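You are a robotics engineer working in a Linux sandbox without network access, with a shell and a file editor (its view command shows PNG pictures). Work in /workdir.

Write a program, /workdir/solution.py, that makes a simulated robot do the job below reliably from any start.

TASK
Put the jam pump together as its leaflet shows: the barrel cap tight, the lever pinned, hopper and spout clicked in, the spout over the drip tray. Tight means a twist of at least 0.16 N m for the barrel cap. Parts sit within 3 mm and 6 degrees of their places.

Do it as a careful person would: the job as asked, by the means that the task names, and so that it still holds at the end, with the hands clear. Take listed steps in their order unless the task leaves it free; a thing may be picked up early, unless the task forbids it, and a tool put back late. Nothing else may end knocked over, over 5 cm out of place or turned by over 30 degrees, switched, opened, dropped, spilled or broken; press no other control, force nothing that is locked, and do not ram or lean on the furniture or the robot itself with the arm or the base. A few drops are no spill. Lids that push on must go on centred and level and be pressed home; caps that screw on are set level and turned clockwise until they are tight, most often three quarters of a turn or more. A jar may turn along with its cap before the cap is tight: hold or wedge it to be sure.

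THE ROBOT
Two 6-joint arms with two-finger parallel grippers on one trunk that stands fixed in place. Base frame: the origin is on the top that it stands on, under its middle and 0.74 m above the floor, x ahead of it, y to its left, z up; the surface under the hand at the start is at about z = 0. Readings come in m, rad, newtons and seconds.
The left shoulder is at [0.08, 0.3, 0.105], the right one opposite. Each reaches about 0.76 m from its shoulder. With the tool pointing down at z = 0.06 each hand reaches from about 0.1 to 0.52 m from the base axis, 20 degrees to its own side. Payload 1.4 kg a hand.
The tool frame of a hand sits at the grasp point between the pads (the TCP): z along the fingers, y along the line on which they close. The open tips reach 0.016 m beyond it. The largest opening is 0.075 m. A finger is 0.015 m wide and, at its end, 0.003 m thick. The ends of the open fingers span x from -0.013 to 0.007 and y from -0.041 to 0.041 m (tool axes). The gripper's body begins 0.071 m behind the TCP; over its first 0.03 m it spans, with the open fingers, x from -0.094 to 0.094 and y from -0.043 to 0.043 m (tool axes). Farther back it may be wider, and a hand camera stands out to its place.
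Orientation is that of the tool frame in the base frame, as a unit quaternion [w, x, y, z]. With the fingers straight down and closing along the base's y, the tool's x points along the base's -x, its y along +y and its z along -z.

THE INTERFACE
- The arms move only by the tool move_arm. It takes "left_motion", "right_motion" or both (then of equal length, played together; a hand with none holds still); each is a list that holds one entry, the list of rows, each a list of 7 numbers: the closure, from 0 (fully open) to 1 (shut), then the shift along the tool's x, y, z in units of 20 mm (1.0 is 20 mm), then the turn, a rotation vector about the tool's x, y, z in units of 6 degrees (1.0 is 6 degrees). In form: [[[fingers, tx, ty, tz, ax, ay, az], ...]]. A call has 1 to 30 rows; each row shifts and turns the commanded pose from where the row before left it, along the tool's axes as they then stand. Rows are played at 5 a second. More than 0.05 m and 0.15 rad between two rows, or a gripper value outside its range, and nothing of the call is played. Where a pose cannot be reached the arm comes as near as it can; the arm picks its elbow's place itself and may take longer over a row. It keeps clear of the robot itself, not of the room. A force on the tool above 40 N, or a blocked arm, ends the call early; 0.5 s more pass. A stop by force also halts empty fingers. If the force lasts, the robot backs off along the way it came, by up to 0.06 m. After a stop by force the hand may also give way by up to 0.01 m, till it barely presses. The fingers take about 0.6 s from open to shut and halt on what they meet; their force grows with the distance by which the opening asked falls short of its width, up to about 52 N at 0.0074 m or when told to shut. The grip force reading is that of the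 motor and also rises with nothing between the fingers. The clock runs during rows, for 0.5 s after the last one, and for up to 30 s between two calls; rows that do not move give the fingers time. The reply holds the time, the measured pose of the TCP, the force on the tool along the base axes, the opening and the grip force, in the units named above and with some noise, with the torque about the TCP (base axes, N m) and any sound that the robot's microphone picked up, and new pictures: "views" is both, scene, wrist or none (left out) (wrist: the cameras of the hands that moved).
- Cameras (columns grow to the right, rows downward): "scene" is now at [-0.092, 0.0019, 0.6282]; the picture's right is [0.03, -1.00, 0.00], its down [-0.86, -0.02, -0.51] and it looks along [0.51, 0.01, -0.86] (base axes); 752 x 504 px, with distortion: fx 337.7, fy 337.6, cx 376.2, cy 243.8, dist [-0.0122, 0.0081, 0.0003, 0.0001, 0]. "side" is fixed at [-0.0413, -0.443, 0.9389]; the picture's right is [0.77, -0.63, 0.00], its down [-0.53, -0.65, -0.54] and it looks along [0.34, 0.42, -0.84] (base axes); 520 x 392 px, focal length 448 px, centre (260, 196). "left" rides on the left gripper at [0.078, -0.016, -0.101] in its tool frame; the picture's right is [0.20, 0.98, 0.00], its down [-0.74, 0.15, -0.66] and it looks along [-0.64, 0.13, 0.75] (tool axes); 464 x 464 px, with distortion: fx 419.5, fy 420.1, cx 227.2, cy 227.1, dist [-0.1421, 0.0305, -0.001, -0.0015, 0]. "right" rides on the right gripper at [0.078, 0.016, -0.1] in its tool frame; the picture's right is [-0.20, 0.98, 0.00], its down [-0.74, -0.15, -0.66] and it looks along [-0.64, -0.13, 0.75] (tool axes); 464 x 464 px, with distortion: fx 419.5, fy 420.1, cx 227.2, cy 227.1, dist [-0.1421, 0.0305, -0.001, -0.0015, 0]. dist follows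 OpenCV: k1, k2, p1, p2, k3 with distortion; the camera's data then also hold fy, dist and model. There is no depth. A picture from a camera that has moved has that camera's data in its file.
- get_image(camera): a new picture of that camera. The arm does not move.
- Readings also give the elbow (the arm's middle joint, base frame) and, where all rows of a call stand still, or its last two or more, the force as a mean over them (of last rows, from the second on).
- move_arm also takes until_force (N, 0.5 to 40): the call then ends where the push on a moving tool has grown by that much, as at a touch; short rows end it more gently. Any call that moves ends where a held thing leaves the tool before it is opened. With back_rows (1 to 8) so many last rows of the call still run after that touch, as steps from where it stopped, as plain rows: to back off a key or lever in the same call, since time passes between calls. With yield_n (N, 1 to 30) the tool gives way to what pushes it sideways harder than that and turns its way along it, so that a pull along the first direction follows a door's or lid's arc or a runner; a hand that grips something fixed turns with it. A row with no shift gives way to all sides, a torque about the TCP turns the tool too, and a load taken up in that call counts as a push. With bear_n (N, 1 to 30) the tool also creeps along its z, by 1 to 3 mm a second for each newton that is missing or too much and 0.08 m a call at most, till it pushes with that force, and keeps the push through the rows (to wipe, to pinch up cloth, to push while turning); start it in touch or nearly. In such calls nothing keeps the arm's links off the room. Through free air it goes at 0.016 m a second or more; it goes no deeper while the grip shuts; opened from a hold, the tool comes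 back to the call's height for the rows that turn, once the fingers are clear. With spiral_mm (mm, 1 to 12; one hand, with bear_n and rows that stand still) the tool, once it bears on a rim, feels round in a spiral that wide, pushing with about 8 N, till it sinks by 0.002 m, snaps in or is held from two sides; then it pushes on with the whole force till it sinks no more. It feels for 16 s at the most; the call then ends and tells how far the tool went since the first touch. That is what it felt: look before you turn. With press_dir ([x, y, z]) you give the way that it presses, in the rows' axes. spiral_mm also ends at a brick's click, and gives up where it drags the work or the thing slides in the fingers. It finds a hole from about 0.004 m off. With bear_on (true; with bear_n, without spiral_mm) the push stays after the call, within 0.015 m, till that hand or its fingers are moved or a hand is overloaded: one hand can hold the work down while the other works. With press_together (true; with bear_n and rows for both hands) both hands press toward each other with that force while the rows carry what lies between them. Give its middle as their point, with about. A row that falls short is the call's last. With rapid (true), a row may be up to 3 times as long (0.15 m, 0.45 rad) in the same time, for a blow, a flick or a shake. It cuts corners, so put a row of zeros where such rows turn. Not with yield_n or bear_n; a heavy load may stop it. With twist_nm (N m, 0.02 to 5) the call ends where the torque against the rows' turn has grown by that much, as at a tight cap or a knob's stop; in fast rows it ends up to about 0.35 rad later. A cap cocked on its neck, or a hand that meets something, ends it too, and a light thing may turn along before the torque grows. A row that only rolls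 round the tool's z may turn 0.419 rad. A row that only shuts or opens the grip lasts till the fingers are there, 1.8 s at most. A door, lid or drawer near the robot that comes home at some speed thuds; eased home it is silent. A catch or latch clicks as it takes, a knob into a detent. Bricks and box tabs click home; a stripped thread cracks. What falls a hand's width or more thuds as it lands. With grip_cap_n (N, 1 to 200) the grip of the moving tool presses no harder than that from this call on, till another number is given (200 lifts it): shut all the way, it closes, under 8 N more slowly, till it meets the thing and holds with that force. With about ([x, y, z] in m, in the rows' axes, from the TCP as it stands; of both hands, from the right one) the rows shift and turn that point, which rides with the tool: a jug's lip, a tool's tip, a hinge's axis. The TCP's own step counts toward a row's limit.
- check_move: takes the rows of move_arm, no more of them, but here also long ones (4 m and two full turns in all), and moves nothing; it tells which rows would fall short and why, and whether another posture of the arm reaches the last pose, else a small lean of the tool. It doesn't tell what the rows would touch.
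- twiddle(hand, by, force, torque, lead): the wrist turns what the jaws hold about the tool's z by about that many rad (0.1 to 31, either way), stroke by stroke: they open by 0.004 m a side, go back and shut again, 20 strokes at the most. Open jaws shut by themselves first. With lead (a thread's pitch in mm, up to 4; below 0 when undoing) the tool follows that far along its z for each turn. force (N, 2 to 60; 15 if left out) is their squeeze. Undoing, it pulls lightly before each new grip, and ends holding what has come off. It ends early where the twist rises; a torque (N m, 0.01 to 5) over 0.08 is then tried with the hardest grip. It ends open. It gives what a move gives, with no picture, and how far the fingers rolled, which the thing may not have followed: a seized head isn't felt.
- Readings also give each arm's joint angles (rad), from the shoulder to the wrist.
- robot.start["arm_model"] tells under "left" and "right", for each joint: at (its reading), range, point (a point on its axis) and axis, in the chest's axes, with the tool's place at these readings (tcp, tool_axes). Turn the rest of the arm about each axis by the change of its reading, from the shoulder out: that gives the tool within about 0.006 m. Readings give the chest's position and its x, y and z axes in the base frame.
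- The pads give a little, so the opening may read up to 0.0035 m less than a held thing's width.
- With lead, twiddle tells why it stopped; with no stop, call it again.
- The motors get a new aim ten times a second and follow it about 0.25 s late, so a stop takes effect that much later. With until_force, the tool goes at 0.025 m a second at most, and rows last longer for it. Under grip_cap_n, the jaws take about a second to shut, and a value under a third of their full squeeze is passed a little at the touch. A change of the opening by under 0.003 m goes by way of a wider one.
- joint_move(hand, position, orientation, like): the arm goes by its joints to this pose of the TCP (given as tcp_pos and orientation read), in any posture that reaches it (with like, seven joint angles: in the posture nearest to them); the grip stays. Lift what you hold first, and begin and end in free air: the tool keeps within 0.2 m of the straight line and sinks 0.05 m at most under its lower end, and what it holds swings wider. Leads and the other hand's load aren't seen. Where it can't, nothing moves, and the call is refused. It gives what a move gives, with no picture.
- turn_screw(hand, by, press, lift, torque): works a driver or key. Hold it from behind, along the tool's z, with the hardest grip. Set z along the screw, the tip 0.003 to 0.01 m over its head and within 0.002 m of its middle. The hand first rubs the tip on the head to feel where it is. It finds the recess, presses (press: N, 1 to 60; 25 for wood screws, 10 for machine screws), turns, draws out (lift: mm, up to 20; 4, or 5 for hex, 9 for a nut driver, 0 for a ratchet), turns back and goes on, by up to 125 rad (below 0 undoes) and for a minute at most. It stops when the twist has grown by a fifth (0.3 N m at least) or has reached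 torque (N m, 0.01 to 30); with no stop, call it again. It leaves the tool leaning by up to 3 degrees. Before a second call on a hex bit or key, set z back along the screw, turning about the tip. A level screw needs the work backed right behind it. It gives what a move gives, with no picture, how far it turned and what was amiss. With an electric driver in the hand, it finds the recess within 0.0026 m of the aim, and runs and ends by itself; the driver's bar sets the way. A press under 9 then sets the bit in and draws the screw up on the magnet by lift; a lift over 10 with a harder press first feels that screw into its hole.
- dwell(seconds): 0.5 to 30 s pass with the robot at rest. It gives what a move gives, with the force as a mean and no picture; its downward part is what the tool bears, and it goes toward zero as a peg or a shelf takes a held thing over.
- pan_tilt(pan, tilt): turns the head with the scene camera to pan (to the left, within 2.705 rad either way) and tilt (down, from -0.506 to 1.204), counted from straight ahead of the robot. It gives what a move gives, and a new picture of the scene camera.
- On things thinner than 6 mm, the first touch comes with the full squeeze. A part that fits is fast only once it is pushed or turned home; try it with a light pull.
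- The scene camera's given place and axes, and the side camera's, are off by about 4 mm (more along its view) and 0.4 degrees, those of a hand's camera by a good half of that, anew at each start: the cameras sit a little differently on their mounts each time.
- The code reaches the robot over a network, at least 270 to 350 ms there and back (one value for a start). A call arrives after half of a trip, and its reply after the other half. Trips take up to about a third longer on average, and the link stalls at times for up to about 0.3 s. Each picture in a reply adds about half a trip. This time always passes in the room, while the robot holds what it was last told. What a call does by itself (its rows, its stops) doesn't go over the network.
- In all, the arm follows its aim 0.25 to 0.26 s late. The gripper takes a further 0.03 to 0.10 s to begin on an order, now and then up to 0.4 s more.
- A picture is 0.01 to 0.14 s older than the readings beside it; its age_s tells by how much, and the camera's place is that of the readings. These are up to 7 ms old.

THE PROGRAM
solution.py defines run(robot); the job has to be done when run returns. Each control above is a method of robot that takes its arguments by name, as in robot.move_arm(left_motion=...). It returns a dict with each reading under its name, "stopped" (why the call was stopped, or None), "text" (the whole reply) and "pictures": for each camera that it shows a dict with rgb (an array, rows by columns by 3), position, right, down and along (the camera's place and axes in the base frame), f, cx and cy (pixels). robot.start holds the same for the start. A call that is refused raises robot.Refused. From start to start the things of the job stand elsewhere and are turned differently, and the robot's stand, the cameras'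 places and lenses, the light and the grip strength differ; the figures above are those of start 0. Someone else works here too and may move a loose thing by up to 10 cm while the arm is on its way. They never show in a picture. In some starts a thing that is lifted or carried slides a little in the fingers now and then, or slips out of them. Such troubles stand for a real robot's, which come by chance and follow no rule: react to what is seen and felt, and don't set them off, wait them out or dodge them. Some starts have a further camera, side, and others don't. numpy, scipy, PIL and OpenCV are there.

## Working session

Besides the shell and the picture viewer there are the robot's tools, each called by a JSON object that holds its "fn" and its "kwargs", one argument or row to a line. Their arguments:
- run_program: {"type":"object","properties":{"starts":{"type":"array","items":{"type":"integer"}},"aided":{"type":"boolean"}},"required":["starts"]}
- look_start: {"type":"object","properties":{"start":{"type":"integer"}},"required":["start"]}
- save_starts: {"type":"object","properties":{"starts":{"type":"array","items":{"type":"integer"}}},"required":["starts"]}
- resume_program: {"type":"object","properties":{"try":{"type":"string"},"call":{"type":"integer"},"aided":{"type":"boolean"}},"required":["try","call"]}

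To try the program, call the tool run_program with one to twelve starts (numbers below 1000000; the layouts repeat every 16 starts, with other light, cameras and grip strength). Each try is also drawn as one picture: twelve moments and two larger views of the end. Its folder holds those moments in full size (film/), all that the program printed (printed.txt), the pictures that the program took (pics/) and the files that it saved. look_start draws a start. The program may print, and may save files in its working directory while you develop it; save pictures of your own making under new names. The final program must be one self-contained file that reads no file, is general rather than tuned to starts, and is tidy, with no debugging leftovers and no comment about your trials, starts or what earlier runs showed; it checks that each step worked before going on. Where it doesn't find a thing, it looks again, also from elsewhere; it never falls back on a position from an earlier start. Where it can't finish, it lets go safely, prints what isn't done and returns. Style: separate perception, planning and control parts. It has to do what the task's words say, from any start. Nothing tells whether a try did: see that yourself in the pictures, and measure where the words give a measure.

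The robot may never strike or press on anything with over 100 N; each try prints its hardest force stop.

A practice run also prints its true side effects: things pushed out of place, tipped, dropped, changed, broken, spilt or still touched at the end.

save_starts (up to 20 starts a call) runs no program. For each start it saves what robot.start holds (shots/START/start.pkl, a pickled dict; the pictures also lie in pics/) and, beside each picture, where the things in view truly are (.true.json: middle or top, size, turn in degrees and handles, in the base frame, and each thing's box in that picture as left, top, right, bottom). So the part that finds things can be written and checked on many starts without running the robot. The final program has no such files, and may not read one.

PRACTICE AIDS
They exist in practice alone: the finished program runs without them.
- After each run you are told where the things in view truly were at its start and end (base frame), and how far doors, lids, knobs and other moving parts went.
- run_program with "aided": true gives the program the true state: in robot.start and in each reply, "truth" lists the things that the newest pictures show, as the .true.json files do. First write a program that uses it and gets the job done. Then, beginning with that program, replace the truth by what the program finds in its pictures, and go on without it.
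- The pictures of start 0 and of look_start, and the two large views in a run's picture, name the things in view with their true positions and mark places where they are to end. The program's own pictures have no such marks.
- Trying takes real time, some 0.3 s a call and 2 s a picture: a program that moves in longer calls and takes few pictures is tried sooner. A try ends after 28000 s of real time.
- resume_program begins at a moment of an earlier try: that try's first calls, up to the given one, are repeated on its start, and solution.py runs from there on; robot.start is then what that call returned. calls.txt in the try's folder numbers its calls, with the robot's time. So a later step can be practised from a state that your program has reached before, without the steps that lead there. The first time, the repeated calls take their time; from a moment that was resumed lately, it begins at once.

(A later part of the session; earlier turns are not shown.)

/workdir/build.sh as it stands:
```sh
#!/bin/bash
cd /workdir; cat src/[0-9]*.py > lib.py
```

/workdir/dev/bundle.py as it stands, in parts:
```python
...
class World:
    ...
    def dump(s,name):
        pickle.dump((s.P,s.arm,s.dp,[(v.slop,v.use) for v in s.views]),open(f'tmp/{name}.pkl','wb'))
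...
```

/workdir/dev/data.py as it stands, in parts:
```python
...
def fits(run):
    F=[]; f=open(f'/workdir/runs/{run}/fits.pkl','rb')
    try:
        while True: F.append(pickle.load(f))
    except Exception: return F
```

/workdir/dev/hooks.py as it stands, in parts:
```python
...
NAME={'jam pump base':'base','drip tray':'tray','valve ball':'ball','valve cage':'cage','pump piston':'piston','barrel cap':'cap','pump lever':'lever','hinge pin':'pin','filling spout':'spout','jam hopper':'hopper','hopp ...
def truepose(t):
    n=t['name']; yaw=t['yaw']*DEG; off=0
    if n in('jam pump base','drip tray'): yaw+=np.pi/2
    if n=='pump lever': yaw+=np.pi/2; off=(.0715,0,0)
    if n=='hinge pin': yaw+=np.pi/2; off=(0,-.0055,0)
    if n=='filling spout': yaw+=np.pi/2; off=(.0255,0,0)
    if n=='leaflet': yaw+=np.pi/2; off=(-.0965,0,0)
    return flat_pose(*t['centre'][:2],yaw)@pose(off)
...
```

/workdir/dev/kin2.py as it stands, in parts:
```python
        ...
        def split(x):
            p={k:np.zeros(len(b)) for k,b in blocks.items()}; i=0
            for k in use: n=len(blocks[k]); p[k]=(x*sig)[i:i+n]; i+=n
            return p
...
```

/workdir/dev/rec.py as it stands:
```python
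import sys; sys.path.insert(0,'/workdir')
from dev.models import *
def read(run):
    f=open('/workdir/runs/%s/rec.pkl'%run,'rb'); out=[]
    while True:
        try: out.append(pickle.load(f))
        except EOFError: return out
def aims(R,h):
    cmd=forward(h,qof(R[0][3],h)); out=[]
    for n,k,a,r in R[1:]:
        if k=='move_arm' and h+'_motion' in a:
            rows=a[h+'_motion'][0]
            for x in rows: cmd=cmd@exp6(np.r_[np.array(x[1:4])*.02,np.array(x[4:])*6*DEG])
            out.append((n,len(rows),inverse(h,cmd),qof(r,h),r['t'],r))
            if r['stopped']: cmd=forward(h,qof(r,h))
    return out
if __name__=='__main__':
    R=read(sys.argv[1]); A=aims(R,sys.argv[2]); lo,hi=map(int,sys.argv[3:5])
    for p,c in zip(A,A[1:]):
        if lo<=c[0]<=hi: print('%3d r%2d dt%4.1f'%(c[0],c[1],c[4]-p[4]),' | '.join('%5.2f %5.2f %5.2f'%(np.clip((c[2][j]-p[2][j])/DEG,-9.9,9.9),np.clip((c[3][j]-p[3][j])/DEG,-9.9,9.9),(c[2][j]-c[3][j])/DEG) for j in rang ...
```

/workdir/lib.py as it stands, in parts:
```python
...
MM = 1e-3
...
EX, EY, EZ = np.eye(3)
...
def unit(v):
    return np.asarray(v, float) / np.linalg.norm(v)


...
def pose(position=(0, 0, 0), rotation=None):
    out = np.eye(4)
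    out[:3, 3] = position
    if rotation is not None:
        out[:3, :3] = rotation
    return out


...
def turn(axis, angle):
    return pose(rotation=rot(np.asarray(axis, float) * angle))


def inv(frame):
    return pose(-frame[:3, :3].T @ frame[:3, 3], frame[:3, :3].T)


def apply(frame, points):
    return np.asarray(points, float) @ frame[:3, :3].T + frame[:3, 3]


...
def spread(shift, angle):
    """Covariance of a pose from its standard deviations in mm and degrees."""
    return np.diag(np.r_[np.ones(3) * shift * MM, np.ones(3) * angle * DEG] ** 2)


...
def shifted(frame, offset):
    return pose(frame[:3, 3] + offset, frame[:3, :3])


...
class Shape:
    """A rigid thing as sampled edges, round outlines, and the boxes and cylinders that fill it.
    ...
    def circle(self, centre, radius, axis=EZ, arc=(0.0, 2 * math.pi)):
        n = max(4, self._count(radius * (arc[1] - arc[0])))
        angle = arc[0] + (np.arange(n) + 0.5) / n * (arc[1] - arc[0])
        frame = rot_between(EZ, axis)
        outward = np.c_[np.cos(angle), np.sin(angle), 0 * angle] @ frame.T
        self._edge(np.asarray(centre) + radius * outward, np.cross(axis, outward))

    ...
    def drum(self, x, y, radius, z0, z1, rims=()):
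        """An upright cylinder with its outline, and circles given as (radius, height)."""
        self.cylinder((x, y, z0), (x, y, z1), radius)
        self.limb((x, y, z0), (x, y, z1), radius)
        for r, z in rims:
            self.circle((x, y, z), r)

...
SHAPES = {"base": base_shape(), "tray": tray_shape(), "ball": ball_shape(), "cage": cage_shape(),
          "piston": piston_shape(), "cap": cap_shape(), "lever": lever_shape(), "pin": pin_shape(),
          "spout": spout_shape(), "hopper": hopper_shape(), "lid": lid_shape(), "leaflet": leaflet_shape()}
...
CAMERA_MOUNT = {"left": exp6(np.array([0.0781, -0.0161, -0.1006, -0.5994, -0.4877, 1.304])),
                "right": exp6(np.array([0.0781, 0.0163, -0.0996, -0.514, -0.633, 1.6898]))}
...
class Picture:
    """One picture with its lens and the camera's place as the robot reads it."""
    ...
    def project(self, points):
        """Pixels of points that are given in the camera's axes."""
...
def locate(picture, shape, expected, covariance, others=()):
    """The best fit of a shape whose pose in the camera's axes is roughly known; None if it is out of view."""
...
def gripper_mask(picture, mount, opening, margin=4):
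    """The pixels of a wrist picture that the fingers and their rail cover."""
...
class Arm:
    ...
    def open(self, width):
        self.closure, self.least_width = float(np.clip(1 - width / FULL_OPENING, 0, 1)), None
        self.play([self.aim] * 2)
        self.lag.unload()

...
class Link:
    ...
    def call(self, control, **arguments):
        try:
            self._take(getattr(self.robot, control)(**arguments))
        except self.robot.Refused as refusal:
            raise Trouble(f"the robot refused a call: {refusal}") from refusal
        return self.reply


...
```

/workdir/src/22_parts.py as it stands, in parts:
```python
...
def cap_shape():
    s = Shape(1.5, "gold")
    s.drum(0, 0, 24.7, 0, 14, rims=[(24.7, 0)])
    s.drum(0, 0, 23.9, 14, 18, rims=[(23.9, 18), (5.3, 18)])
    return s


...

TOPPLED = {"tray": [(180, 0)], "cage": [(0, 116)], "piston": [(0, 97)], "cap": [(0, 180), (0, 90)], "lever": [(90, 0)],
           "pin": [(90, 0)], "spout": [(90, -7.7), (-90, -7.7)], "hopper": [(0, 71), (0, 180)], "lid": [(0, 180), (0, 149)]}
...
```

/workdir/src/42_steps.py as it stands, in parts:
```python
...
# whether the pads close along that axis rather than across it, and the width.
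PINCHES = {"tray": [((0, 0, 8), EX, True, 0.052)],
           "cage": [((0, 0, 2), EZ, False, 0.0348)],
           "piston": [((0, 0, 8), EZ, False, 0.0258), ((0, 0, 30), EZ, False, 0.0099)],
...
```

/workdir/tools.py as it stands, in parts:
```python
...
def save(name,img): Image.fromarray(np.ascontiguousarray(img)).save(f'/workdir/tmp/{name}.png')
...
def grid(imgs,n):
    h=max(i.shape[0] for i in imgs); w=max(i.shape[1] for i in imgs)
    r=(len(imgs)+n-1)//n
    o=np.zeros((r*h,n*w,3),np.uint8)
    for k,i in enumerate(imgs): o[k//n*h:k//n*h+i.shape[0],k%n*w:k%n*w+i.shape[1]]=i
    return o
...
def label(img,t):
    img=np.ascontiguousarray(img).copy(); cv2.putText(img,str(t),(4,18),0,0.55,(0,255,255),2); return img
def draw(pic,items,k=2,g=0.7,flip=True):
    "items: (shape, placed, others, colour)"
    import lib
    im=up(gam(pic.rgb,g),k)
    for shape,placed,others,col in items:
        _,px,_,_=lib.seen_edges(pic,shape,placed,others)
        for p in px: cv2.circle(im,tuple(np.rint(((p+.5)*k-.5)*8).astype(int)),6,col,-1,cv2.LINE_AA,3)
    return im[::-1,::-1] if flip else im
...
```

```bash
cd /workdir; grep -E 'STEP|MOVE|TROUBLE|INSPECT|LOSE|route .* None|TEXT|Trace|sight|misses .* True' runs/018_start34/log.txt | cut -c1-170 | sed -n '/STEP tray/,$p' | head -30;  sed -n '/STEP cap/,$p' runs/018_start34/log.txt | grep -A42 -m1 'shut .* True' | cut -c1-175
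```

```text
  46 STEP tray
  47   MOVE tray 1.10 left ('32/30', array([25.6, -6.6, 22.4])) False  0.1s
  83   INSPECT tray True [0.1 0.9 0.6] TRUE off [0.3 0.9 0.8] tilt 0 yaw 0
  83 STEP ball
  84   MOVE ball 0.60 left ('90/-20', array([-4.2,  0. , 19.6])) False  0.2s
 118   INSPECT ball True [-24.   0.   0.] TRUE off [-1.3 -0.3  0. ] tilt 105
 118 STEP cage
 119   MOVE cage 1.46 left ('-60/35', array([-6.4,  0. , 33.1])) False  0.4s
 153   INSPECT cage True [0.7 1.6 2.8] TRUE off [-0.3 -0.3  0.5] tilt 0
 153 STEP piston
 154   MOVE piston 1.58 left ('-75/40', array([-4.8,  0. , 75.8])) False  0.3s
 197   INSPECT piston True [-0.7  0.4  1. ] TRUE off [-0.3  0.1  0. ] tilt 0
 197 STEP cap
 198   MOVE cap 1.60 right ('15/25', array([-4.9,  0. , 20.5])) False  0.1s
 202    misses cap True sup 0.09 n 197 sur 0.2
 202 TROUBLE the cap is not where it was
 202   LOSE cap {'name': 'barrel cap', 'centre': [0.378, -0.116, 0.009], 'size': [0.05, 0.05, 0.018], 'yaw': 6.0, 'tilt': 0, 'foot_top_z': [0.0, 0.018]}
 205    sight cap 1.81 no  far err 2 tilt 180/0
 210    sight cap 1.24 YES close err 1 tilt 179/0
 210   MOVE cap 0.99 right ('54/40', array([ 5.3, -6.8, -2.2])) False PINCH 0.9s
 223   MOVE cap 1.15 left ('-60/-150/-2', array([-6. ,  0. , 20.4])) False MEET [210.5 -86.4 292.3] [-38.7 -83.3 -76.7] 0.8s
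 239   MOVE cap 1.60 left ('-67/106/-38', array([-5.9,  0. , 20.3])) False  0.0s
 430 TROUBLE the cap does not go in
 434   MOVE cap 1.71 left ('-44/38', array([-6.7, -0.4, 19.6])) (array([130.,   0.]), 0)  0.1s
 452   MOVE cap 1.61 right ('75/25', array([-4.9,  0. , 20.5])) False  0.1s
 655 TROUBLE the cap does not go in
 657   MOVE cap 1.70 right ('45/31', array([-7.9,  0.5, 21.7])) (array([130.,  20.]), 0)  0.1s
 673   MOVE cap 1.60 left ('-75/30', array([-6. ,  0. , 20.4])) False  0.2s
 891 TROUBLE the cap does not go in
 894   MOVE cap 1.72 left ('-45/34', array([-9.3, -0.3, 20.1])) (array([130.,   0.]), 0)  0.1s
 220     shut w 48.9 F 34.8 True
 222      fit r cap OK  sup 0.85 n 116 sur 2.1 d [ 0.6 -1.  -1.5] [1.6 1.4 0.1] vs truth [ 0.4 -1.1  1.8]
 223    misses lid False sup 0.85 n 344 sur 0.6
 223    misses hopper False sup 0.79 n 589 sur 0.1
 223    misses lever False sup 0.90 n 38 sur 0.1
 223    misses spout False None
 223    misses pin False sup 0.87 n 161 sur 0.4
 223   MOVE cap 1.15 left ('-60/-150/-2', array([-6. ,  0. , 20.4])) False MEET [210.5 -86.4 292.3] [-38.7 -83.3 -76.7] 0.8s
 223     route right 2 0.0s
 226      fit r cap OK  sup 0.84 n 118 sur 1.0 d [-0.5  0.4  0.1] [0.2 0.1 0. ] vs truth [0.2 0.2 2.4]
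 227     route left 1 0.0s
 229      fit l cap OK  sup 0.67 n 165 sur 1.9 d [-0.6 -1.3 -1.5] [-0.3 -0.1  0. ] vs truth [ 0.7 -0.4  1.7]
 231     settle 2 calls [ 0.3 -0.3  0.8] 0.28 deg sag [-3. -1. -4.  3. -2.  3.] play [1. 3. 2. 1. 1. 1.]
 232      fit l cap OK  sup 0.62 n 176 sur 1.6 d [-0.4  1.2 -0.1] [-0.  -0.1  0. ] vs truth [ 1.1 -0.4  1.5]
 234     settle 2 calls [ 0.2 -0.3  0.9] 0.23 deg sag [-3. -2. -2.  3. -4.  4.] play [0. 3. 2. 1. 1. 1.]
 235     shut w 49.7 F 16.6 True
 238      fit l cap OK  sup 0.66 n 149 sur 1.2 d [ 0.3  0.3 -0.5] [0.6 1.9 0.1] vs truth [ 1.7 -0.4  1.8]
 239    misses lid False sup 0.83 n 344 sur 0.3
 239    misses hopper False sup 0.81 n 210 sur 0.1
 239    misses lever False sup 0.97 n 55 sur 0.2
 239    misses spout False sup 0.80 n 33 sur 1.9
 239    misses pin False sup 0.96 n 50 sur 0.5
 239   MOVE cap 1.60 left ('-67/106/-38', array([-5.9,  0. , 20.3])) False  0.0s
 239     route right 2 0.1s
 241     route left 1 0.0s
 243      fit l cap OK  sup 0.64 n 148 sur 0.8 d [-0.4  0.1  0.1] [-0.   0.2  0. ] vs truth [1.4 0.9 1.7]
 243      fit l base OK  sup 0.72 n 316 sur 1.0 d [0.5 0.6 0.5] [-0.  -0.1  0.1] vs truth [-2.4  0.5  0.3]
 243      fit l piston OK  sup 0.81 n 44 sur 0.7 d [-0.6 -0.7  0.7] [-0.5 -0.3 -0. ] vs truth [ 1.  -0.2  0.3]
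 243      fit l lever OK  sup 0.83 n 46 sur 0.5 d [-0.1 -0.1  0.2] [ 0.   0.  -0.1] vs truth [ 2.1 -1.2  0. ]
 248     settle 5 calls [ -3.7   4.5 -14.9] 2.47 deg sag [-0.  4. -1.  3. -3. -1.] play [0. 4. 4. 1. 1. 1.]
 249      fit l cap OK  sup 0.70 n 137 sur 1.0 d [-0.1  0.   0.1] [-0.  -0.4  0. ] vs truth [1.1 1.3 1.6]
 249      fit l base OK  sup 0.73 n 213 sur 0.9 d [ 0.1 -0.   0.3] [-0.1  0.   0.1] vs truth [-2.4  0.5  0.3]
 249      fit l piston BAD sup 0.61 n 22 sur 2.7 d [ 1.2  0.7 -0.9] [-0.2 -1.2  0. ] vs truth [ 3.  -2.2 -0.7]
 249      fit l lever BAD None vs truth [ 2.1 -1.2  0. ]
 254     settle 5 calls [ 0.1  0.2 -0.8] 0.33 deg sag [-0. -0. -6. -3. -1. -1.] play [0. 5. 4. 2. 1. 1.]
 255      fit l cap OK  sup 0.65 n 148 sur 0.4 d [-0.  0.  0.] [-0.1 -0.1 -0. ] vs truth [ 0.6 -0.   0.8]
 255      fit l base OK  sup 0.73 n 276 sur 1.6 d [0.  0.2 0.7] [ 0.  -0.2 -0.1] vs truth [-2.4  0.5  0.3]
 255      fit l piston BAD sup 0.85 n 10 sur 0.2 d [-0.3 -0.1  0.2] [ 0. -0. -0.] vs truth [ 1.  -0.2  0.3]
 255      fit l lever BAD None vs truth [ 2.1 -1.2  0. ]
 255      fit l spout BAD sup 0.49 n 150 sur 1.9 d [ 0.1 -0.7 -0.6] [0.  0.1 0.3] vs truth [ 0.8 -0.9 -1.4]
 255     settle 0 calls [ 0.1 -0.  -1. ] 0.33 deg sag [-0. -0. -6. -3. -1. -1.] play [0. 5. 4. 2. 1. 1.]
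 255    push cap -45/32 in hand [ 5.9  0.3 20.1] [   0.  -148.2    0.7] vs truth [ 0.6 -0.1  0.5]
 256     bear F0.0 at [  4.3 -50.7 128. ] off [-1.   1.4 -1. ] rot [0.2 0.2 0.1] Fread [ 1.2 -1.   0.3] w 49.7 Tz 0.02
```

```bash
cd /workdir; python dev/rec.py 018_start34 left 241 255; python - <<'E'
from dev.scans import *
R={n:r for n,k,a,r in read('018_start34')}
for n in range(243,250): print(n,R[n]['left_contact_force'],R[n]['left_tcp_pos'],[t['centre'] for t in R[n].get('truth') or [] if t['name'] in('pump piston','barrel cap')])
ims=[]
for f in fits('018_start34'):
    if f[2]=='cap' and f[4] is not None and f[0] in(210,213,214,215,229,243,249,455,456,457):
        p=Picture(R[f[0]]['pictures'][f[1].split()[0]]); im=draw(p,[(SHAPES['cap'],f[4],(),(0,255,0))],k=1,flip=False); c=p.project(apply(f[4],(0,0,.009))).astype(int)
        ims.append(label(np.ascontiguousarray(np.pad(im,((130,130),(130,130),(0,0)))[c[1]:c[1]+260,c[0]:c[0]+260]),f[0]))
save('a',grid(ims,6))
E
```

```text
242 r20 dt14.9 -9.90 -9.90 -0.39 |  9.90  9.90  0.02 | -9.90 -9.90 -0.89 |  9.90  9.90 -0.51 | -9.90 -9.90 -0.26 | -9.90 -9.90 -0.34
243 r 1 dt 1.1  0.00  0.00 -0.39 |  0.00  0.00  0.02 |  0.00  0.11 -1.00 |  0.00 -0.11 -0.40 |  0.00  0.00 -0.26 |  0.00  0.00 -0.34
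244 r 5 dt 2.7 -0.05 -0.23 -0.21 | -1.70 -2.29  0.61 |  9.08  8.08 -0.00 | -7.79 -8.59  0.41 |  0.17  0.00 -0.09 | -0.10 -0.11 -0.33
245 r 2 dt 1.3  0.25  0.11 -0.07 |  1.48  0.97  1.12 | -0.37 -1.09  0.71 |  0.17  0.29  0.29 |  0.11  0.11 -0.10 | -0.51 -0.57 -0.26
246 r 2 dt 1.3  0.07  0.11 -0.11 |  0.09 -0.52  1.72 |  1.17  0.92  0.96 |  0.00 -0.97  1.26 | -0.24 -0.11 -0.22 |  0.22  0.00 -0.04
247 r 2 dt 1.2  0.00  0.06 -0.17 |  0.32  1.95  0.10 | -0.37  1.32 -0.73 |  0.01  0.92  0.36 | -0.00  0.00 -0.22 | -0.00  0.11 -0.16
248 r 4 dt 1.7 -0.10 -0.17 -0.10 | -0.97 -0.34 -0.53 | -0.51 -0.11 -1.13 |  0.05  0.40  0.02 | -0.00  0.00 -0.22 |  0.00  0.06 -0.21
249 r 1 dt 1.1  0.00  0.00 -0.10 |  0.00  0.00 -0.53 |  0.00  0.00 -1.13 |  0.00  0.00  0.02 |  0.00  0.00 -0.22 |  0.00  0.00 -0.21
250 r 3 dt 2.1  0.11  0.17 -0.16 | -0.17 -0.06 -0.65 | -1.12 -1.49 -0.76 |  0.51  1.09 -0.56 |  0.21  0.11 -0.12 |  0.00  0.00 -0.21
251 r 3 dt 1.5 -0.11 -0.06 -0.20 | -0.20 -0.23 -0.62 | -0.18 -0.11 -0.83 | -0.44 -0.29 -0.72 | -0.20 -0.23 -0.10 | -0.00  0.00 -0.21
252 r 2 dt 1.3  0.00 -0.11 -0.09 | -0.10 -0.57 -0.14 | -0.10  0.17 -1.10 | -0.32 -0.74 -0.29 |  0.20  0.11 -0.01 | -0.00  0.00 -0.21
253 r 2 dt 1.2  0.09  0.00 -0.00 |  1.11  0.57  0.39 | -0.21 -0.17 -1.14 |  0.38  0.34 -0.25 |  0.05  0.00  0.04 |  0.00 -0.06 -0.16
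254 r 2 dt 1.3 -0.01  0.00 -0.02 | -1.07  0.00 -0.68 | -0.11 -0.63 -0.62 | -0.30  0.29 -0.83 |  0.05  0.00  0.09 | -0.00  0.00 -0.16
255 r 1 dt 1.1  0.00  0.11 -0.13 |  0.00  0.00 -0.68 |  0.00  0.00 -0.62 |  0.00  0.00 -0.83 |  0.00  0.00  0.09 |  0.00  0.00 -0.16
243 [0.2, 1.0, 0.1] [0.3609, -0.0178, 0.1739] [[0.365, -0.032, 0.1], [0.36, -0.029, 0.166]]
244 [0.0, 0.1, 2.2] [0.3662, -0.0209, 0.1557] [[0.367, -0.034, 0.101], [0.365, -0.032, 0.149]]
245 [-2.1, 1.5, 1.3] [0.3687, -0.0228, 0.1544] [[0.367, -0.034, 0.101], [0.368, -0.034, 0.149]]
246 [-0.6, 0.8, 4.7] [0.368, -0.024, 0.1545] [[0.367, -0.034, 0.101], [0.368, -0.035, 0.149]]
247 [-0.6, 1.0, -0.3] [0.3629, -0.0196, 0.1318] [[0.364, -0.031, 0.1], [0.363, -0.03, 0.124]]
248 [0.7, -1.1, -0.4] [0.3625, -0.0176, 0.1342] [[0.363, -0.03, 0.101], [0.362, -0.029, 0.126]]
249 [0.1, 0.7, 0.7] [0.3625, -0.0176, 0.1342] [[0.363, -0.03, 0.101], [0.362, -0.029, 0.126]]
```

View /workdir/tmp/a.png

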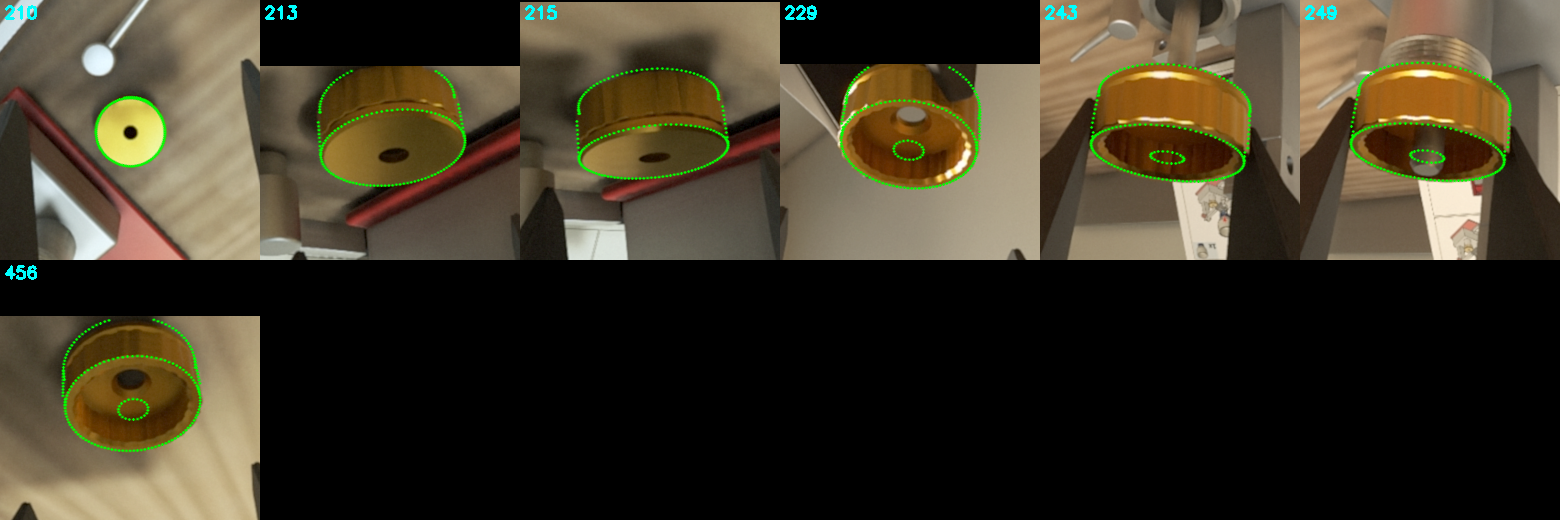

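```bash
cd /workdir; python - <<'E'
from dev.ed import *
sub('22_parts.py','s.drum(0, 0, 24.7, 0, 14, rims=[(24.7, 0)])','s.drum(0, 0, 24.7, 0, 14, rims=[(24.7, 0), (20.6, 0)])')
sub('22_parts.py','{"tray": [(180, 0)], "cage"','{"cage"')
sub('42_steps.py','''PINCHES = {"tray": [((0, 0, 8), EX, True, 0.052)],
           "cage"''','PINCHES = {"cage"')
E
./build.sh; python - <<'E'
from dev.scans import *
R={n:r for n,k,a,r in read('018_start34')}
flip=pose((0,0,.018))@turn(EY,math.pi)
def cap(r,sp):
    s = Shape(1.5, "gold"); s.drum(0, 0, 24.7, 0, 14, rims=[(24.7, 0),(r,0)]); s.drum(0, 0, 23.9, 14, 18, rims=[(23.9, 18)]); s.spacing=sp; s.circle((0,0,18),5.3); return s
F=[f for f in fits('018_start34') if f[2]=='cap' and f[4] is not None and f[0] in(210,213,215,229,450,451,455,456,459,672,676,677,678)]
for r,sp in ((20,1.5),(20.6,1.5),(21.2,1.5),(21.8,1.5),(20.6,.7)):
    out=[]
    for f in F:
        h=f[1].split()[0]; p=Picture(R[f[0]]['pictures'][h]); p.blocked=gripper_mask(p,CAMERA_MOUNT[h],R[f[0]][h+'_width'],10)
        right=f[4]@flip  # the belief was upside down in all of these
        out.append('%d:%d/%d'%(f[0],*[100*locate(p,cap(r,sp),P,spread(1,1)).support for P in(right,f[4])]))
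    print(r,sp,*out)
E
grep -E 'STEP|MOVE|TROUBLE|INSPECT|LOSE|route .* None|TEXT|Trace|sight|misses .* True' runs/018_start35/log.txt | cut -c1-170 | sed -n '/STEP tray/,$p' | head -64
```

```text
20 1.5 210:78/59 213:78/53 215:81/51 229:61/63 451:66/63 456:57/62 672:61/61 677:65/57
20.6 1.5 210:78/58 213:78/53 215:81/51 229:59/63 451:64/63 456:58/62 672:59/61 677:63/57
21.2 1.5 210:78/57 213:78/53 215:81/51 229:60/63 451:63/63 456:61/62 672:64/61 677:62/57
21.8 1.5 210:78/56 213:78/52 215:81/52 229:61/63 451:66/63 456:66/62 672:66/61 677:65/57
20.6 0.7 210:74/58 213:80/53 215:82/51 229:59/58 451:64/58 456:58/59 672:59/56 677:63/52
  57 STEP tray
  58   MOVE tray 1.02 left ('-5/10', array([-1.9, 47.6, 22. ])) False  0.2s
  95   INSPECT tray True [-1.7  1.8  4.7] TRUE off [0.9 0.2 0.8] tilt 0 yaw -180
  95 STEP ball
  96   MOVE ball 0.71 left ('-60/20', array([-4.2,  0. , 19.6])) False  0.4s
 118   INSPECT ball True [-24.   0.   0.] TRUE off [ 0.5 -0.1  0. ] tilt 5
 118 STEP cage
 119   MOVE cage 1.44 left ('0/30', array([-5.4,  0. , 33.4])) False  0.4s
 148   INSPECT cage True [-0.3  0.3  2.6] TRUE off [-0.5 -0.   0.5] tilt 0
 148 STEP piston
 149   MOVE piston 1.59 left ('-75/30', array([-3.7,  0. , 76.4])) False  0.3s
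 195   INSPECT piston True [2.1 2.  1.7] TRUE off [-1.   0.8  0. ] tilt 0
 195 STEP cap
 196   MOVE cap 1.59 right ('15/35', array([-7.1,  0. , 20.1])) False  0.1s
 344   INSPECT cap True [-6.4  0.3  0.7] TRUE off [-1.   0.8  0. ] tilt 0
 344 STEP lever
 345   MOVE lever 1.24 left ('-49/40', array([-63.2,   0. ,  19.8])) False  0.1s
 349    misses lever True sup 0.36 n 124 sur 2.7
 349 TROUBLE the lever is not where it was
 349   LOSE lever {'name': 'pump lever', 'centre': [0.447, -0.206, 0.009], 'size': [0.018, 0.163, 0.018], 'yaw': -138.0, 'tilt': 0, 'foot_top_z': [0.0, 0.018]}
 352    sight lever 1.62 no  far err 2 tilt 0/0 yaw 0
 354    sight lever 1.63 no  far err 3 tilt 0/0 yaw 0
 356    sight lever 1.65 YES close err 2 tilt 0/0 yaw 0
 356   MOVE lever 0.66 right ('-48/45', array([-64.3,   0. ,  19.3])) False  0.1s
 408   INSPECT lever True [0.6 1.7 2.3] TRUE off [-1.3 -0.5  0.1] tilt 0 yaw 0
 408 STEP pin
 409   MOVE pin 0.93 right ('92/40', array([ -0. , -21.2,  19.3])) False  0.2s
 459   INSPECT pin True [2.8 1.2 2.4] TRUE off [-1.8  0.3 -0. ] tilt 92 yaw 103
 459 STEP spout
 460   MOVE spout 0.48 left ('69/-20', array([ 2.3,  0.6, 36.4])) (array([354.6, 129.1]), 53)  0.3s
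 493   MOVE spout 0.70 left ('38/21/-9', array([-2.3,  0.6, 36.4])) False  0.2s
 557   INSPECT spout False [ 3.2  7.9 10. ] TRUE off [-232.8   24.9  -74. ] tilt 90 yaw -51
 557 TROUBLE the spout is not home
 558   MOVE spout 1.51 left ('-13/32/-7', array([-2.9,  0.8, 36.5])) False  0.1s
 563    misses spout True sup 0.21 n 138 sur 1.4
 563 TROUBLE the spout is not where it was
 563   LOSE spout {'name': 'filling spout', 'centre': [0.096, 0.14, 0.008], 'size': [0.022, 0.073, 0.041], 'yaw': -138.0, 'tilt': 90, 'foot_top_z': [-0.008, 0.023]}
 566    sight spout 1.33 no  far err 2 tilt 91/90 yaw 89
 568    sight spout 1.21 no  far err 18 tilt 0/90 yaw 80
 570    sight spout 1.05 YES close err 5 tilt 93/90 yaw 90
 570   MOVE spout 0.80 right ('42/20', array([-45.9, -17.5,  32.8])) False PINCH 1.5s
 585   MOVE spout 0.55 left ('173/-93/-84', array([-1. , -0.3, 36. ])) False MEET [426.8 -43.8 130.9] [-26.8 -10.8  10.4] 0.4s
 604   MOVE spout 0.36 left ('29/10/-27', array([-1.5, -0.8, 34. ])) False  0.4s
 605     route left None 2.0s
 605 TROUBLE the left arm finds no free way
 606   MOVE spout 0.49 left ('29/10/-27', array([-1.5, -0.8, 34. ])) (array([354.4, 129.4]), 33)  0.4s
 624   MOVE spout 1.14 left ('18/20', array([-2.3,  0.6, 36.4])) False  0.1s
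 627    misses spout True sup 0.33 n 140 sur 3.4
 627 TROUBLE the spout is not where it was
 627   LOSE spout {'name': 'filling spout', 'centre': [0.343, 0.128, 0.104], 'size': [0.022, 0.073, 0.041], 'yaw': -41.0, 'tilt': 45, 'foot_top_z': [0.062, 0.145]}
 630    sight spout 1.15 no  far err 615 tilt 90/45 yaw -140
 632    sight spout 1.01 no  far err 171 tilt 89/45 yaw 42
 635    sight spout 0.83 no  close err 446 tilt 92/45 yaw -50
 637    sight spout 0.73 no  close err 563 tilt 91/45 yaw 21
 639    sight spout 0.76 no  close err 170 tilt 88/45 yaw 44
 645    sight spout 0.63 no  close err 619 tilt 88/45 yaw -135
 647    sight spout 0.71 no  close err 624 tilt 93/45 yaw -143
 649    sight spout 0.68 no  close err 363 tilt 91/45 yaw 76
 669   INSPECT spout False [ 0.5  6.9 20.6] TRUE off [13.3 -0.  22. ] tilt 45 yaw 46
 669   MOVE spout 1.51 left ('-19/21/-18', array([-2.9,  0.8, 36.5])) False  0.0s
 674    misses spout True sup 0.28 n 164 sur 0.9
 674 TROUBLE the spout is not where it was
 674   LOSE spout {'name': 'filling spout', 'centre': [0.343, 0.128, 0.104], 'size': [0.022, 0.073, 0.041], 'yaw': -41.0, 'tilt': 45, 'foot_top_z': [0.062, 0.145]}
 677    sight spout 1.19 no  far err 615 tilt 90/45 yaw -139
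```

```bash
cd /workdir; python - <<'E'
from dev.ed import *
sub('22_parts.py','(20.6, 0)])','(21.9, 0)])')
sub('22_parts.py','''    s.drum(0, 0, 23.9, 14, 18, rims=[(23.9, 18), (5.3, 18)])
''','''    s.drum(0, 0, 23.9, 14, 18, rims=[(23.9, 18)])
    s.spacing = 1.0
    s.circle((0, 0, 18), 5.3)
''')
E
awk '$1>=461 && $1<=548' runs/018_start35/log.txt | grep -v -E 'misses|route|fit l (base|lever|cap|pin|tray|hopper|lid|cage|piston)' | sed 's/  */ /g; s/ sag.*//' | cut -c1-165
```

```text
 464 fit l spout OK sup 0.62 n 163 sur 0.8 d [-0.8 1.6 -0.3] [ 0.1 -0. 1.1] vs truth [-1.4 -1.4 -1. ]
 465 settle 1 calls [-1.6 1. 0.5] 0.43 deg
 466 fit l spout OK sup 0.62 n 171 sur 0.7 d [-0.1 -0. -0.2] [ 0.1 -0.1 0.1] vs truth [-1.4 -1.6 -1. ]
 468 settle 2 calls [-0. -0.2 0.4] 0.19 deg
 469 shut w 20.7 F 49.6 True
 471 fit l spout OK sup 0.71 n 112 sur 2.5 d [ 4.6 0.6 -7. ] [-0.2 -6.1 -2.5] vs truth [ 0.1 1.9 -10.1]
 473 fit l spout OK sup 0.76 n 113 sur 1.3 d [-0.5 -0.7 0.2] [-0.9 0.4 -0.1] vs truth [ -0. 1.8 -10.9]
 473 fit l ball BAD None vs truth [0.5 0.1 0.3]
 476 settle 3 calls [ 0. 0.4 -0.4] 0.20 deg
 477 fit l spout OK sup 0.75 n 112 sur 0.9 d [-0.4 -0.3 -0. ] [-0.4 0.4 0. ] vs truth [ 1.1 2.2 -9.6]
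 477 fit l ball BAD None vs truth [0.5 0.1 0.3]
 479 settle 2 calls [-0. 0. -0.9] 0.50 deg
 479 push spout 67/-25/3 in hand [-16.2 -1.4 40.4] [-24.4 153.2 -1.3] vs truth [ 0.8 2.3 -10.3]
 480 bear F0.0 at [-10.2 14.5 75.2] off [-0.3 0.3 -0.4] rot [-0.1 0.1 -0.1] Fread [-1.1 -0.3 -1.2] w 20.7 Tz 0.02
 481 bear F0.0 at [-10.7 14.4 71.7] off [-0.8 0.3 -0.4] rot [ 0.1 -0.1 -0.2] Fread [ 0.8 -0.7 0.6] w 20.7 Tz 0.03
 482 bear F0.0 at [-11.6 14.5 68.1] off [-1.7 0.3 -0.6] rot [0.1 0.3 0.1] Fread [-2.2 0.5 -0.1] w 20.7 Tz 0.01
 483 bear F0.0 at [-10.2 14. 67. ] off [-0.3 -0.2 1.9] rot [-0. -0.2 -0. ] Fread [0.1 1.1 1.5] w 20.7 Tz 0.00
 484 bear F0.0 at [-9.9 14.2 66.8] off [-0. -0. 2.8] rot [-0.1 -0.2 0.1] Fread [-0.6 0.6 0.4] w 20.7 Tz -0.03
 485 bear F2.5 at [-9.1 16.8 59.7] off [ 0.8 2.7 -4. ] rot [ 1.1 -0.3 -0.3] Fread [ 1.1 -1.8 0.7] w 20.7 Tz -0.04
 486 bear F2.5 at [-8.7 16. 56.5] off [ 1.2 1.8 -0.3] rot [ 0.3 -0.3 -0.3] Fread [-0.2 -0.8 2.4] w 20.7 Tz -0.03
 487 bear F2.5 at [-9. 15.3 56. ] off [0.9 1.2 2.6] rot [ 0.2 -0.4 -0.2] Fread [1.2 2. 3.7] w 20.7 Tz 0.01
 489 fit l spout OK sup 0.79 n 104 sur 0.2 d [ 0. -0. 0.] [ 0. -0. 0.] vs truth [ 0.1 1.3 -10.2]
 489 inserted spout short -6.2 [0.062, 0.11]
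 493 MOVE spout 0.70 left ('38/21/-9', array([-2.3, 0.6, 36.4])) False 0.2s
 497 fit l spout OK sup 0.75 n 116 sur 1.9 d [ 1.5 -2.1 1.5] [-0.1 0.9 1.8] vs truth [ 3.8 1.8 -6.8]
 497 fit l ball BAD None vs truth [0.5 0.1 0.3]
 499 settle 2 calls [ 0.9 -0.5 0.7] 0.32 deg
 500 fit l spout OK sup 0.77 n 137 sur 2.1 d [0.5 0.7 1.1] [ 0.3 -0.5 0.3] vs truth [ 4. 1.9 -5.8]
 500 fit l ball BAD None vs truth [0.5 0.1 0.3]
 501 settle 1 calls [ 0.3 0.3 -0.4] 0.26 deg
 502 shut w 21.0 F 47.6 True
 504 fit l spout OK sup 0.74 n 139 sur 2.0 d [0.6 0.9 1.3] [ 0.7 -1.8 -0.4] vs truth [ 4.7 2.6 -4.5]
 506 fit l spout OK sup 0.76 n 137 sur 0.9 d [ 0.2 0.1 -0.1] [-0.2 -0.1 0. ] vs truth [ 5.5 -0.4 -5. ]
 506 fit l ball BAD None vs truth [0.5 0.1 0.3]
 510 settle 4 calls [ 0.3 -0.2 -0.2] 0.16 deg
 511 fit l spout OK sup 0.76 n 137 sur 1.2 d [ 0.4 -0.1 -0.2] [-0.3 -0.2 -0.1] vs truth [ 5.8 -1.4 -5.6]
 511 fit l ball BAD None vs truth [0.5 0.1 0.3]
 516 settle 5 calls [-0.7 0.1 0.2] 0.21 deg
 516 push spout -15/18 in hand [ 9.8 0.9 35.8] [ -20.5 -161.1 4.2] vs truth [ 6. -0.8 -6.1]
 517 bear F0.0 at [-8.4 13.1 78.5] off [ 1.5 -1.1 1.8] rot [-0.2 -0.2 -0.1] Fread [-1. 0.2 -0.8] w 20.7 Tz -0.01
 518 bear F0.0 at [-8.5 13.4 78.5] off [ 1.4 -0.8 3. ] rot [-0.2 -0.1 -0. ] Fread [-0.1 0.2 -0.7] w 20.7 Tz 0.01
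 519 bear F2.5 at [-11.5 15.6 72.3] off [-1.6 1.4 -3.2] rot [ 0.5 0.9 -0. ] Fread [ 0.9 -0.5 0.7] w 20.7 Tz 0.03
 520 bear F2.5 at [-12.6 15.2 70.1] off [-2.7 1. 0.9] rot [ 0.5 0.9 -0.1] Fread [-0.2 -0.4 4.5] w 20.7 Tz 0.01
 521 bear F2.5 at [-12.2 15.5 70.1] off [-2.3 1.3 2.9] rot [0.6 0.9 0. ] Fread [ 0.1 -0.2 4.9] w 20.7 Tz -0.03
 522 bear F5.0 at [-12.6 14.2 70.1] off [-2.7 -0. 3. ] rot [ 0.1 0.2 -0.2] Fread [-2.1 1.8 4.4] w 20.7 Tz -0.03
 523 bear F7.5 at [-12.2 14.3 70.2] off [-2.3 0.1 3.1] rot [0.1 0.4 0.1] Fread [-0.6 1.7 8.2] w 20.7 Tz -0.03
 524 bear F10.5 at [-11.5 14.3 70.7] off [-1.6 0.1 3.5] rot [ 0.1 0.3 -0.1] Fread [-0.8 0.3 13.1] w 20.7 Tz 0.03
 528 fit l spout OK sup 0.77 n 126 sur 1.3 d [-0.1 -0. -0.2] [-0.2 0.2 -0.2] vs truth [ 5.2 -1. -5.3]
 530 fit l spout OK sup 0.77 n 137 sur 1.0 d [ 0.3 -0.1 -0.1] [-0.3 -0.1 -0.1] vs truth [ 5.6 -0.9 -5.2]
 530 fit l ball BAD None vs truth [0.5 0.1 0.3]
 532 settle 2 calls [ 0.1 -0.4 0.2] 0.04 deg
 533 fit l spout OK sup 0.76 n 136 sur 0.6 d [ 0.1 -0.1 -0. ] [-0.2 -0.1 -0. ] vs truth [ 5.9 -1.4 -5.5]
 533 fit l ball BAD None vs truth [0.5 0.1 0.3]
 533 settle 0 calls [ 0.3 -0.2 0.2] 0.09 deg
 533 push spout -14/18 in hand [ 9.7 0.7 35.9] [ -20.3 -161.2 3.4] vs truth [ 5.9 -1.2 -5.5]
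 534 bear F0.0 at [-11.4 14.4 74.3] off [-1.5 0.2 0. ] rot [-0. 0.2 0. ] Fread [-1.4 1.1 -2. ] w 20.7 Tz -0.01
 535 bear F0.0 at [-9. 14.8 71.5] off [0.9 0.6 0.2] rot [-0.1 -0. 0.2] Fread [ 2.1 -2.1 0.4] w 20.7 Tz 0.01
 536 bear F0.0 at [-10.1 14.5 69.7] off [-0.2 0.3 1.2] rot [-0.1 0.1 0.1] Fread [ 0.8 -0.7 1.7] w 20.7 Tz 0.03
 537 bear F0.0 at [-10.1 14.5 69.5] off [-0.2 0.3 2.7] rot [-0.1 0.1 0.1] Fread [ 2. -0.6 5.3] w 20.7 Tz 0.02
 538 bear F2.5 at [-10.3 13.8 69.9] off [-0.4 -0.4 3.4] rot [ 0. -0. 0.1] Fread [ 0.5 -0.2 7. ] w 20.7 Tz 0.02
 539 bear F5.0 at [-9.9 13.6 70. ] off [-0. -0.6 3.2] rot [-0.3 -0.2 0.1] Fread [-1.4 0.3 6.3] w 20.7 Tz -0.02
 540 bear F7.5 at [-9.6 13.4 70.3] off [ 0.3 -0.8 3.2] rot [-0.4 -0.4 0.1] Fread [ 0.5 -0.3 11.5] w 20.7 Tz 0.01
 541 bear F10.5 at [-9.2 13.6 70.3] off [ 0.7 -0.6 3. ] rot [-0.3 -0.4 0.1] Fread [-1. -0.8 13. ] w 20.7 Tz 0.00
 542 bear F14.7 at [-8.9 13.1 70.7] off [ 1. -1.1 3.4] rot [-0.5 -0.6 -0. ] Fread [-0.4 -1. 18.5] w 20.7 Tz 0.01
 545 fit l spout OK sup 0.74 n 124 sur 1.0 d [-0.2 -0. -0.1] [-0.1 0.3 -0.1] vs truth [ 6.5 -0.3 -5.8]
 545 inserted spout short 8.0 [0.075, 0.117]
```

```bash
cd /workdir; cat > dev/crops.py <<'E'
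"usage: crops.py run name half call... -> tmp/a.png; crops round the fitted part"
from dev.scans import *
run,name,H=sys.argv[1],sys.argv[2],int(sys.argv[3]); calls=list(map(int,sys.argv[4:]))
R={n:r for n,k,a,r in read(run)}; ims=[]; F={f[0]:f for f in fits(run) if f[2]==name}
for n in calls:
    f=F[n]; p=Picture(R[n]['pictures'][f[1].split()[0]]); P=f[3] if f[4] is None else f[4]
    im=draw(p,[(SHAPES[name],P,(),(0,255,0) if f[5] else (255,0,0))],k=1,flip=False); c=np.clip(p.project(apply(P,np.mean(SHAPES[name].bounds,0))).astype(int),H,464-H)
    ims.append(label(np.ascontiguousarray(im[c[1]-H:c[1]+H,c[0]-H:c[0]+H][::-1,::-1]),n))
    print(n,[(t['centre'],t.get('tilt'),t.get('foot_top_z')) for t in R[n].get('truth') or [] if NAME.get(t['name'])==name])
save('a',grid(ims,int(os.environ.get('N',4))))
E
git -C /workdir status >/dev/null 2>&1; python -m dev.crops 018_start35 spout 150 466 471 477 489 497 504 533 545
```

```text
466 [([0.151, 0.292, 0.021], 0, [0.0, 0.041])]
471 [([0.151, 0.292, 0.064], 1, [0.043, 0.085])]
477 [([0.34, 0.106, 0.109], 6, [0.085, 0.134])]
489 [([0.341, 0.109, 0.086], 5, [0.062, 0.11])]
497 [([0.34, 0.108, 0.084], 1, [0.063, 0.105])]
504 [([0.337, 0.11, 0.126], 6, [0.105, 0.148])]
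533 [([0.325, 0.128, 0.103], 1, [0.082, 0.124])]
545 [([0.324, 0.128, 0.096], 0, [0.075, 0.117])]
```

View /workdir/tmp/a.png

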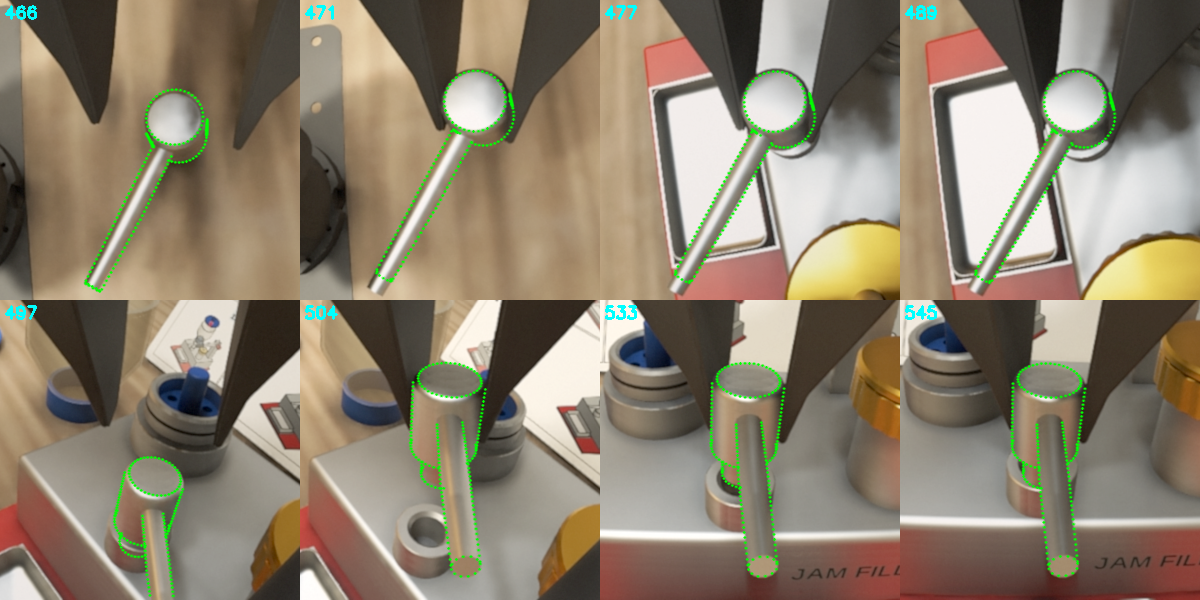

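```bash
cd /workdir; ./build.sh; cat > dev/t_depth.py <<'E'
"free-depth fits of each part against the true distance (camera placed by the base fit of the same picture)"
from dev.scans import *
res={}; V={}
for run in sys.argv[1:]:
    R={n:r for n,k,a,r in read(run)}; F=fits(run); B={f[0]:f for f in F if f[2]=='base' and f[5] and f[1]!='scene camera'}
    for f in F:
        if f[2] in('base','leaflet') or f[4] is None or not f[5] or f[0] not in B or f[4][2,3]>0.25: continue
        r=R[f[0]]; T={NAME.get(t['name']):t for t in r.get('truth') or []}
        if 'base' not in T or f[2] not in T or T[f[2]]['tilt']>3 and f[2] not in('pin','ball'): continue
        h=f[1].split()[0]; p=Picture(r['pictures'][h]); p.blocked=gripper_mask(p,CAMERA_MOUNT[h],r[h+'_width'],10)
        Bp=B[f[0]][4]; true=apply(Bp@inv(truepose(T['base'])),T[f[2]]['centre']); S=SHAPES[f[2]]; mid=np.mean(S.bounds,0)
        c=apply(f[4],mid); P=shifted(f[4],unit(c)*(np.linalg.norm(true)-np.linalg.norm(c)))
        sight=np.r_[unit(inv(P)[:3,3]),0,0,0]*0.006
        g=locate(p,S,P,spread(1,1)+np.outer(sight,sight),[(SHAPES['base'],Bp,MM)])
        if g is None or g.count<60 and f[2]!='ball': continue
        res.setdefault(f[2],[]).append(((np.linalg.norm(c)-np.linalg.norm(true))*1000,(np.linalg.norm(apply(g.placed,mid))/np.linalg.norm(true)-1)*100))
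        V.setdefault(f[2],[]).append((run,f[0],h,P,Bp))
for n,v in res.items(): v=np.array(v); print(n,len(v),'belief depth err mm %.1f +- %.1f'%(v[:,0].mean(),v[:,0].std()),' free scale %% %.1f +- %.1f'%(np.median(v[:,1]),v[:,1].std()))
pickle.dump(V,open('/workdir/tmp/anchored.pkl','wb'))
E
python -m dev.t_depth 014_start0 014_start1 014_start10 014_start12 018_start35 018_start38 018_start40
```

```text
tray 27 belief depth err mm 0.7 +- 1.3  free scale % 0.3 +- 0.8
ball 12 belief depth err mm 3.3 +- 0.7  free scale % 3.0 +- 1.4
cage 12 belief depth err mm 1.3 +- 0.6  free scale % 0.9 +- 0.3
piston 36 belief depth err mm -0.0 +- 0.6  free scale % -0.2 +- 0.6
cap 30 belief depth err mm 0.6 +- 0.8  free scale % 0.5 +- 0.6
pin 21 belief depth err mm -0.2 +- 1.7  free scale % -0.2 +- 1.0
lid 14 belief depth err mm 0.1 +- 1.0  free scale % -0.0 +- 0.5
spout 10 belief depth err mm 7.0 +- 1.3  free scale % 6.6 +- 1.0
hopper 7 belief depth err mm -0.4 +- 0.9  free scale % -0.1 +- 0.5
lever 25 belief depth err mm 0.3 +- 1.2  free scale % -0.0 +- 0.7
```

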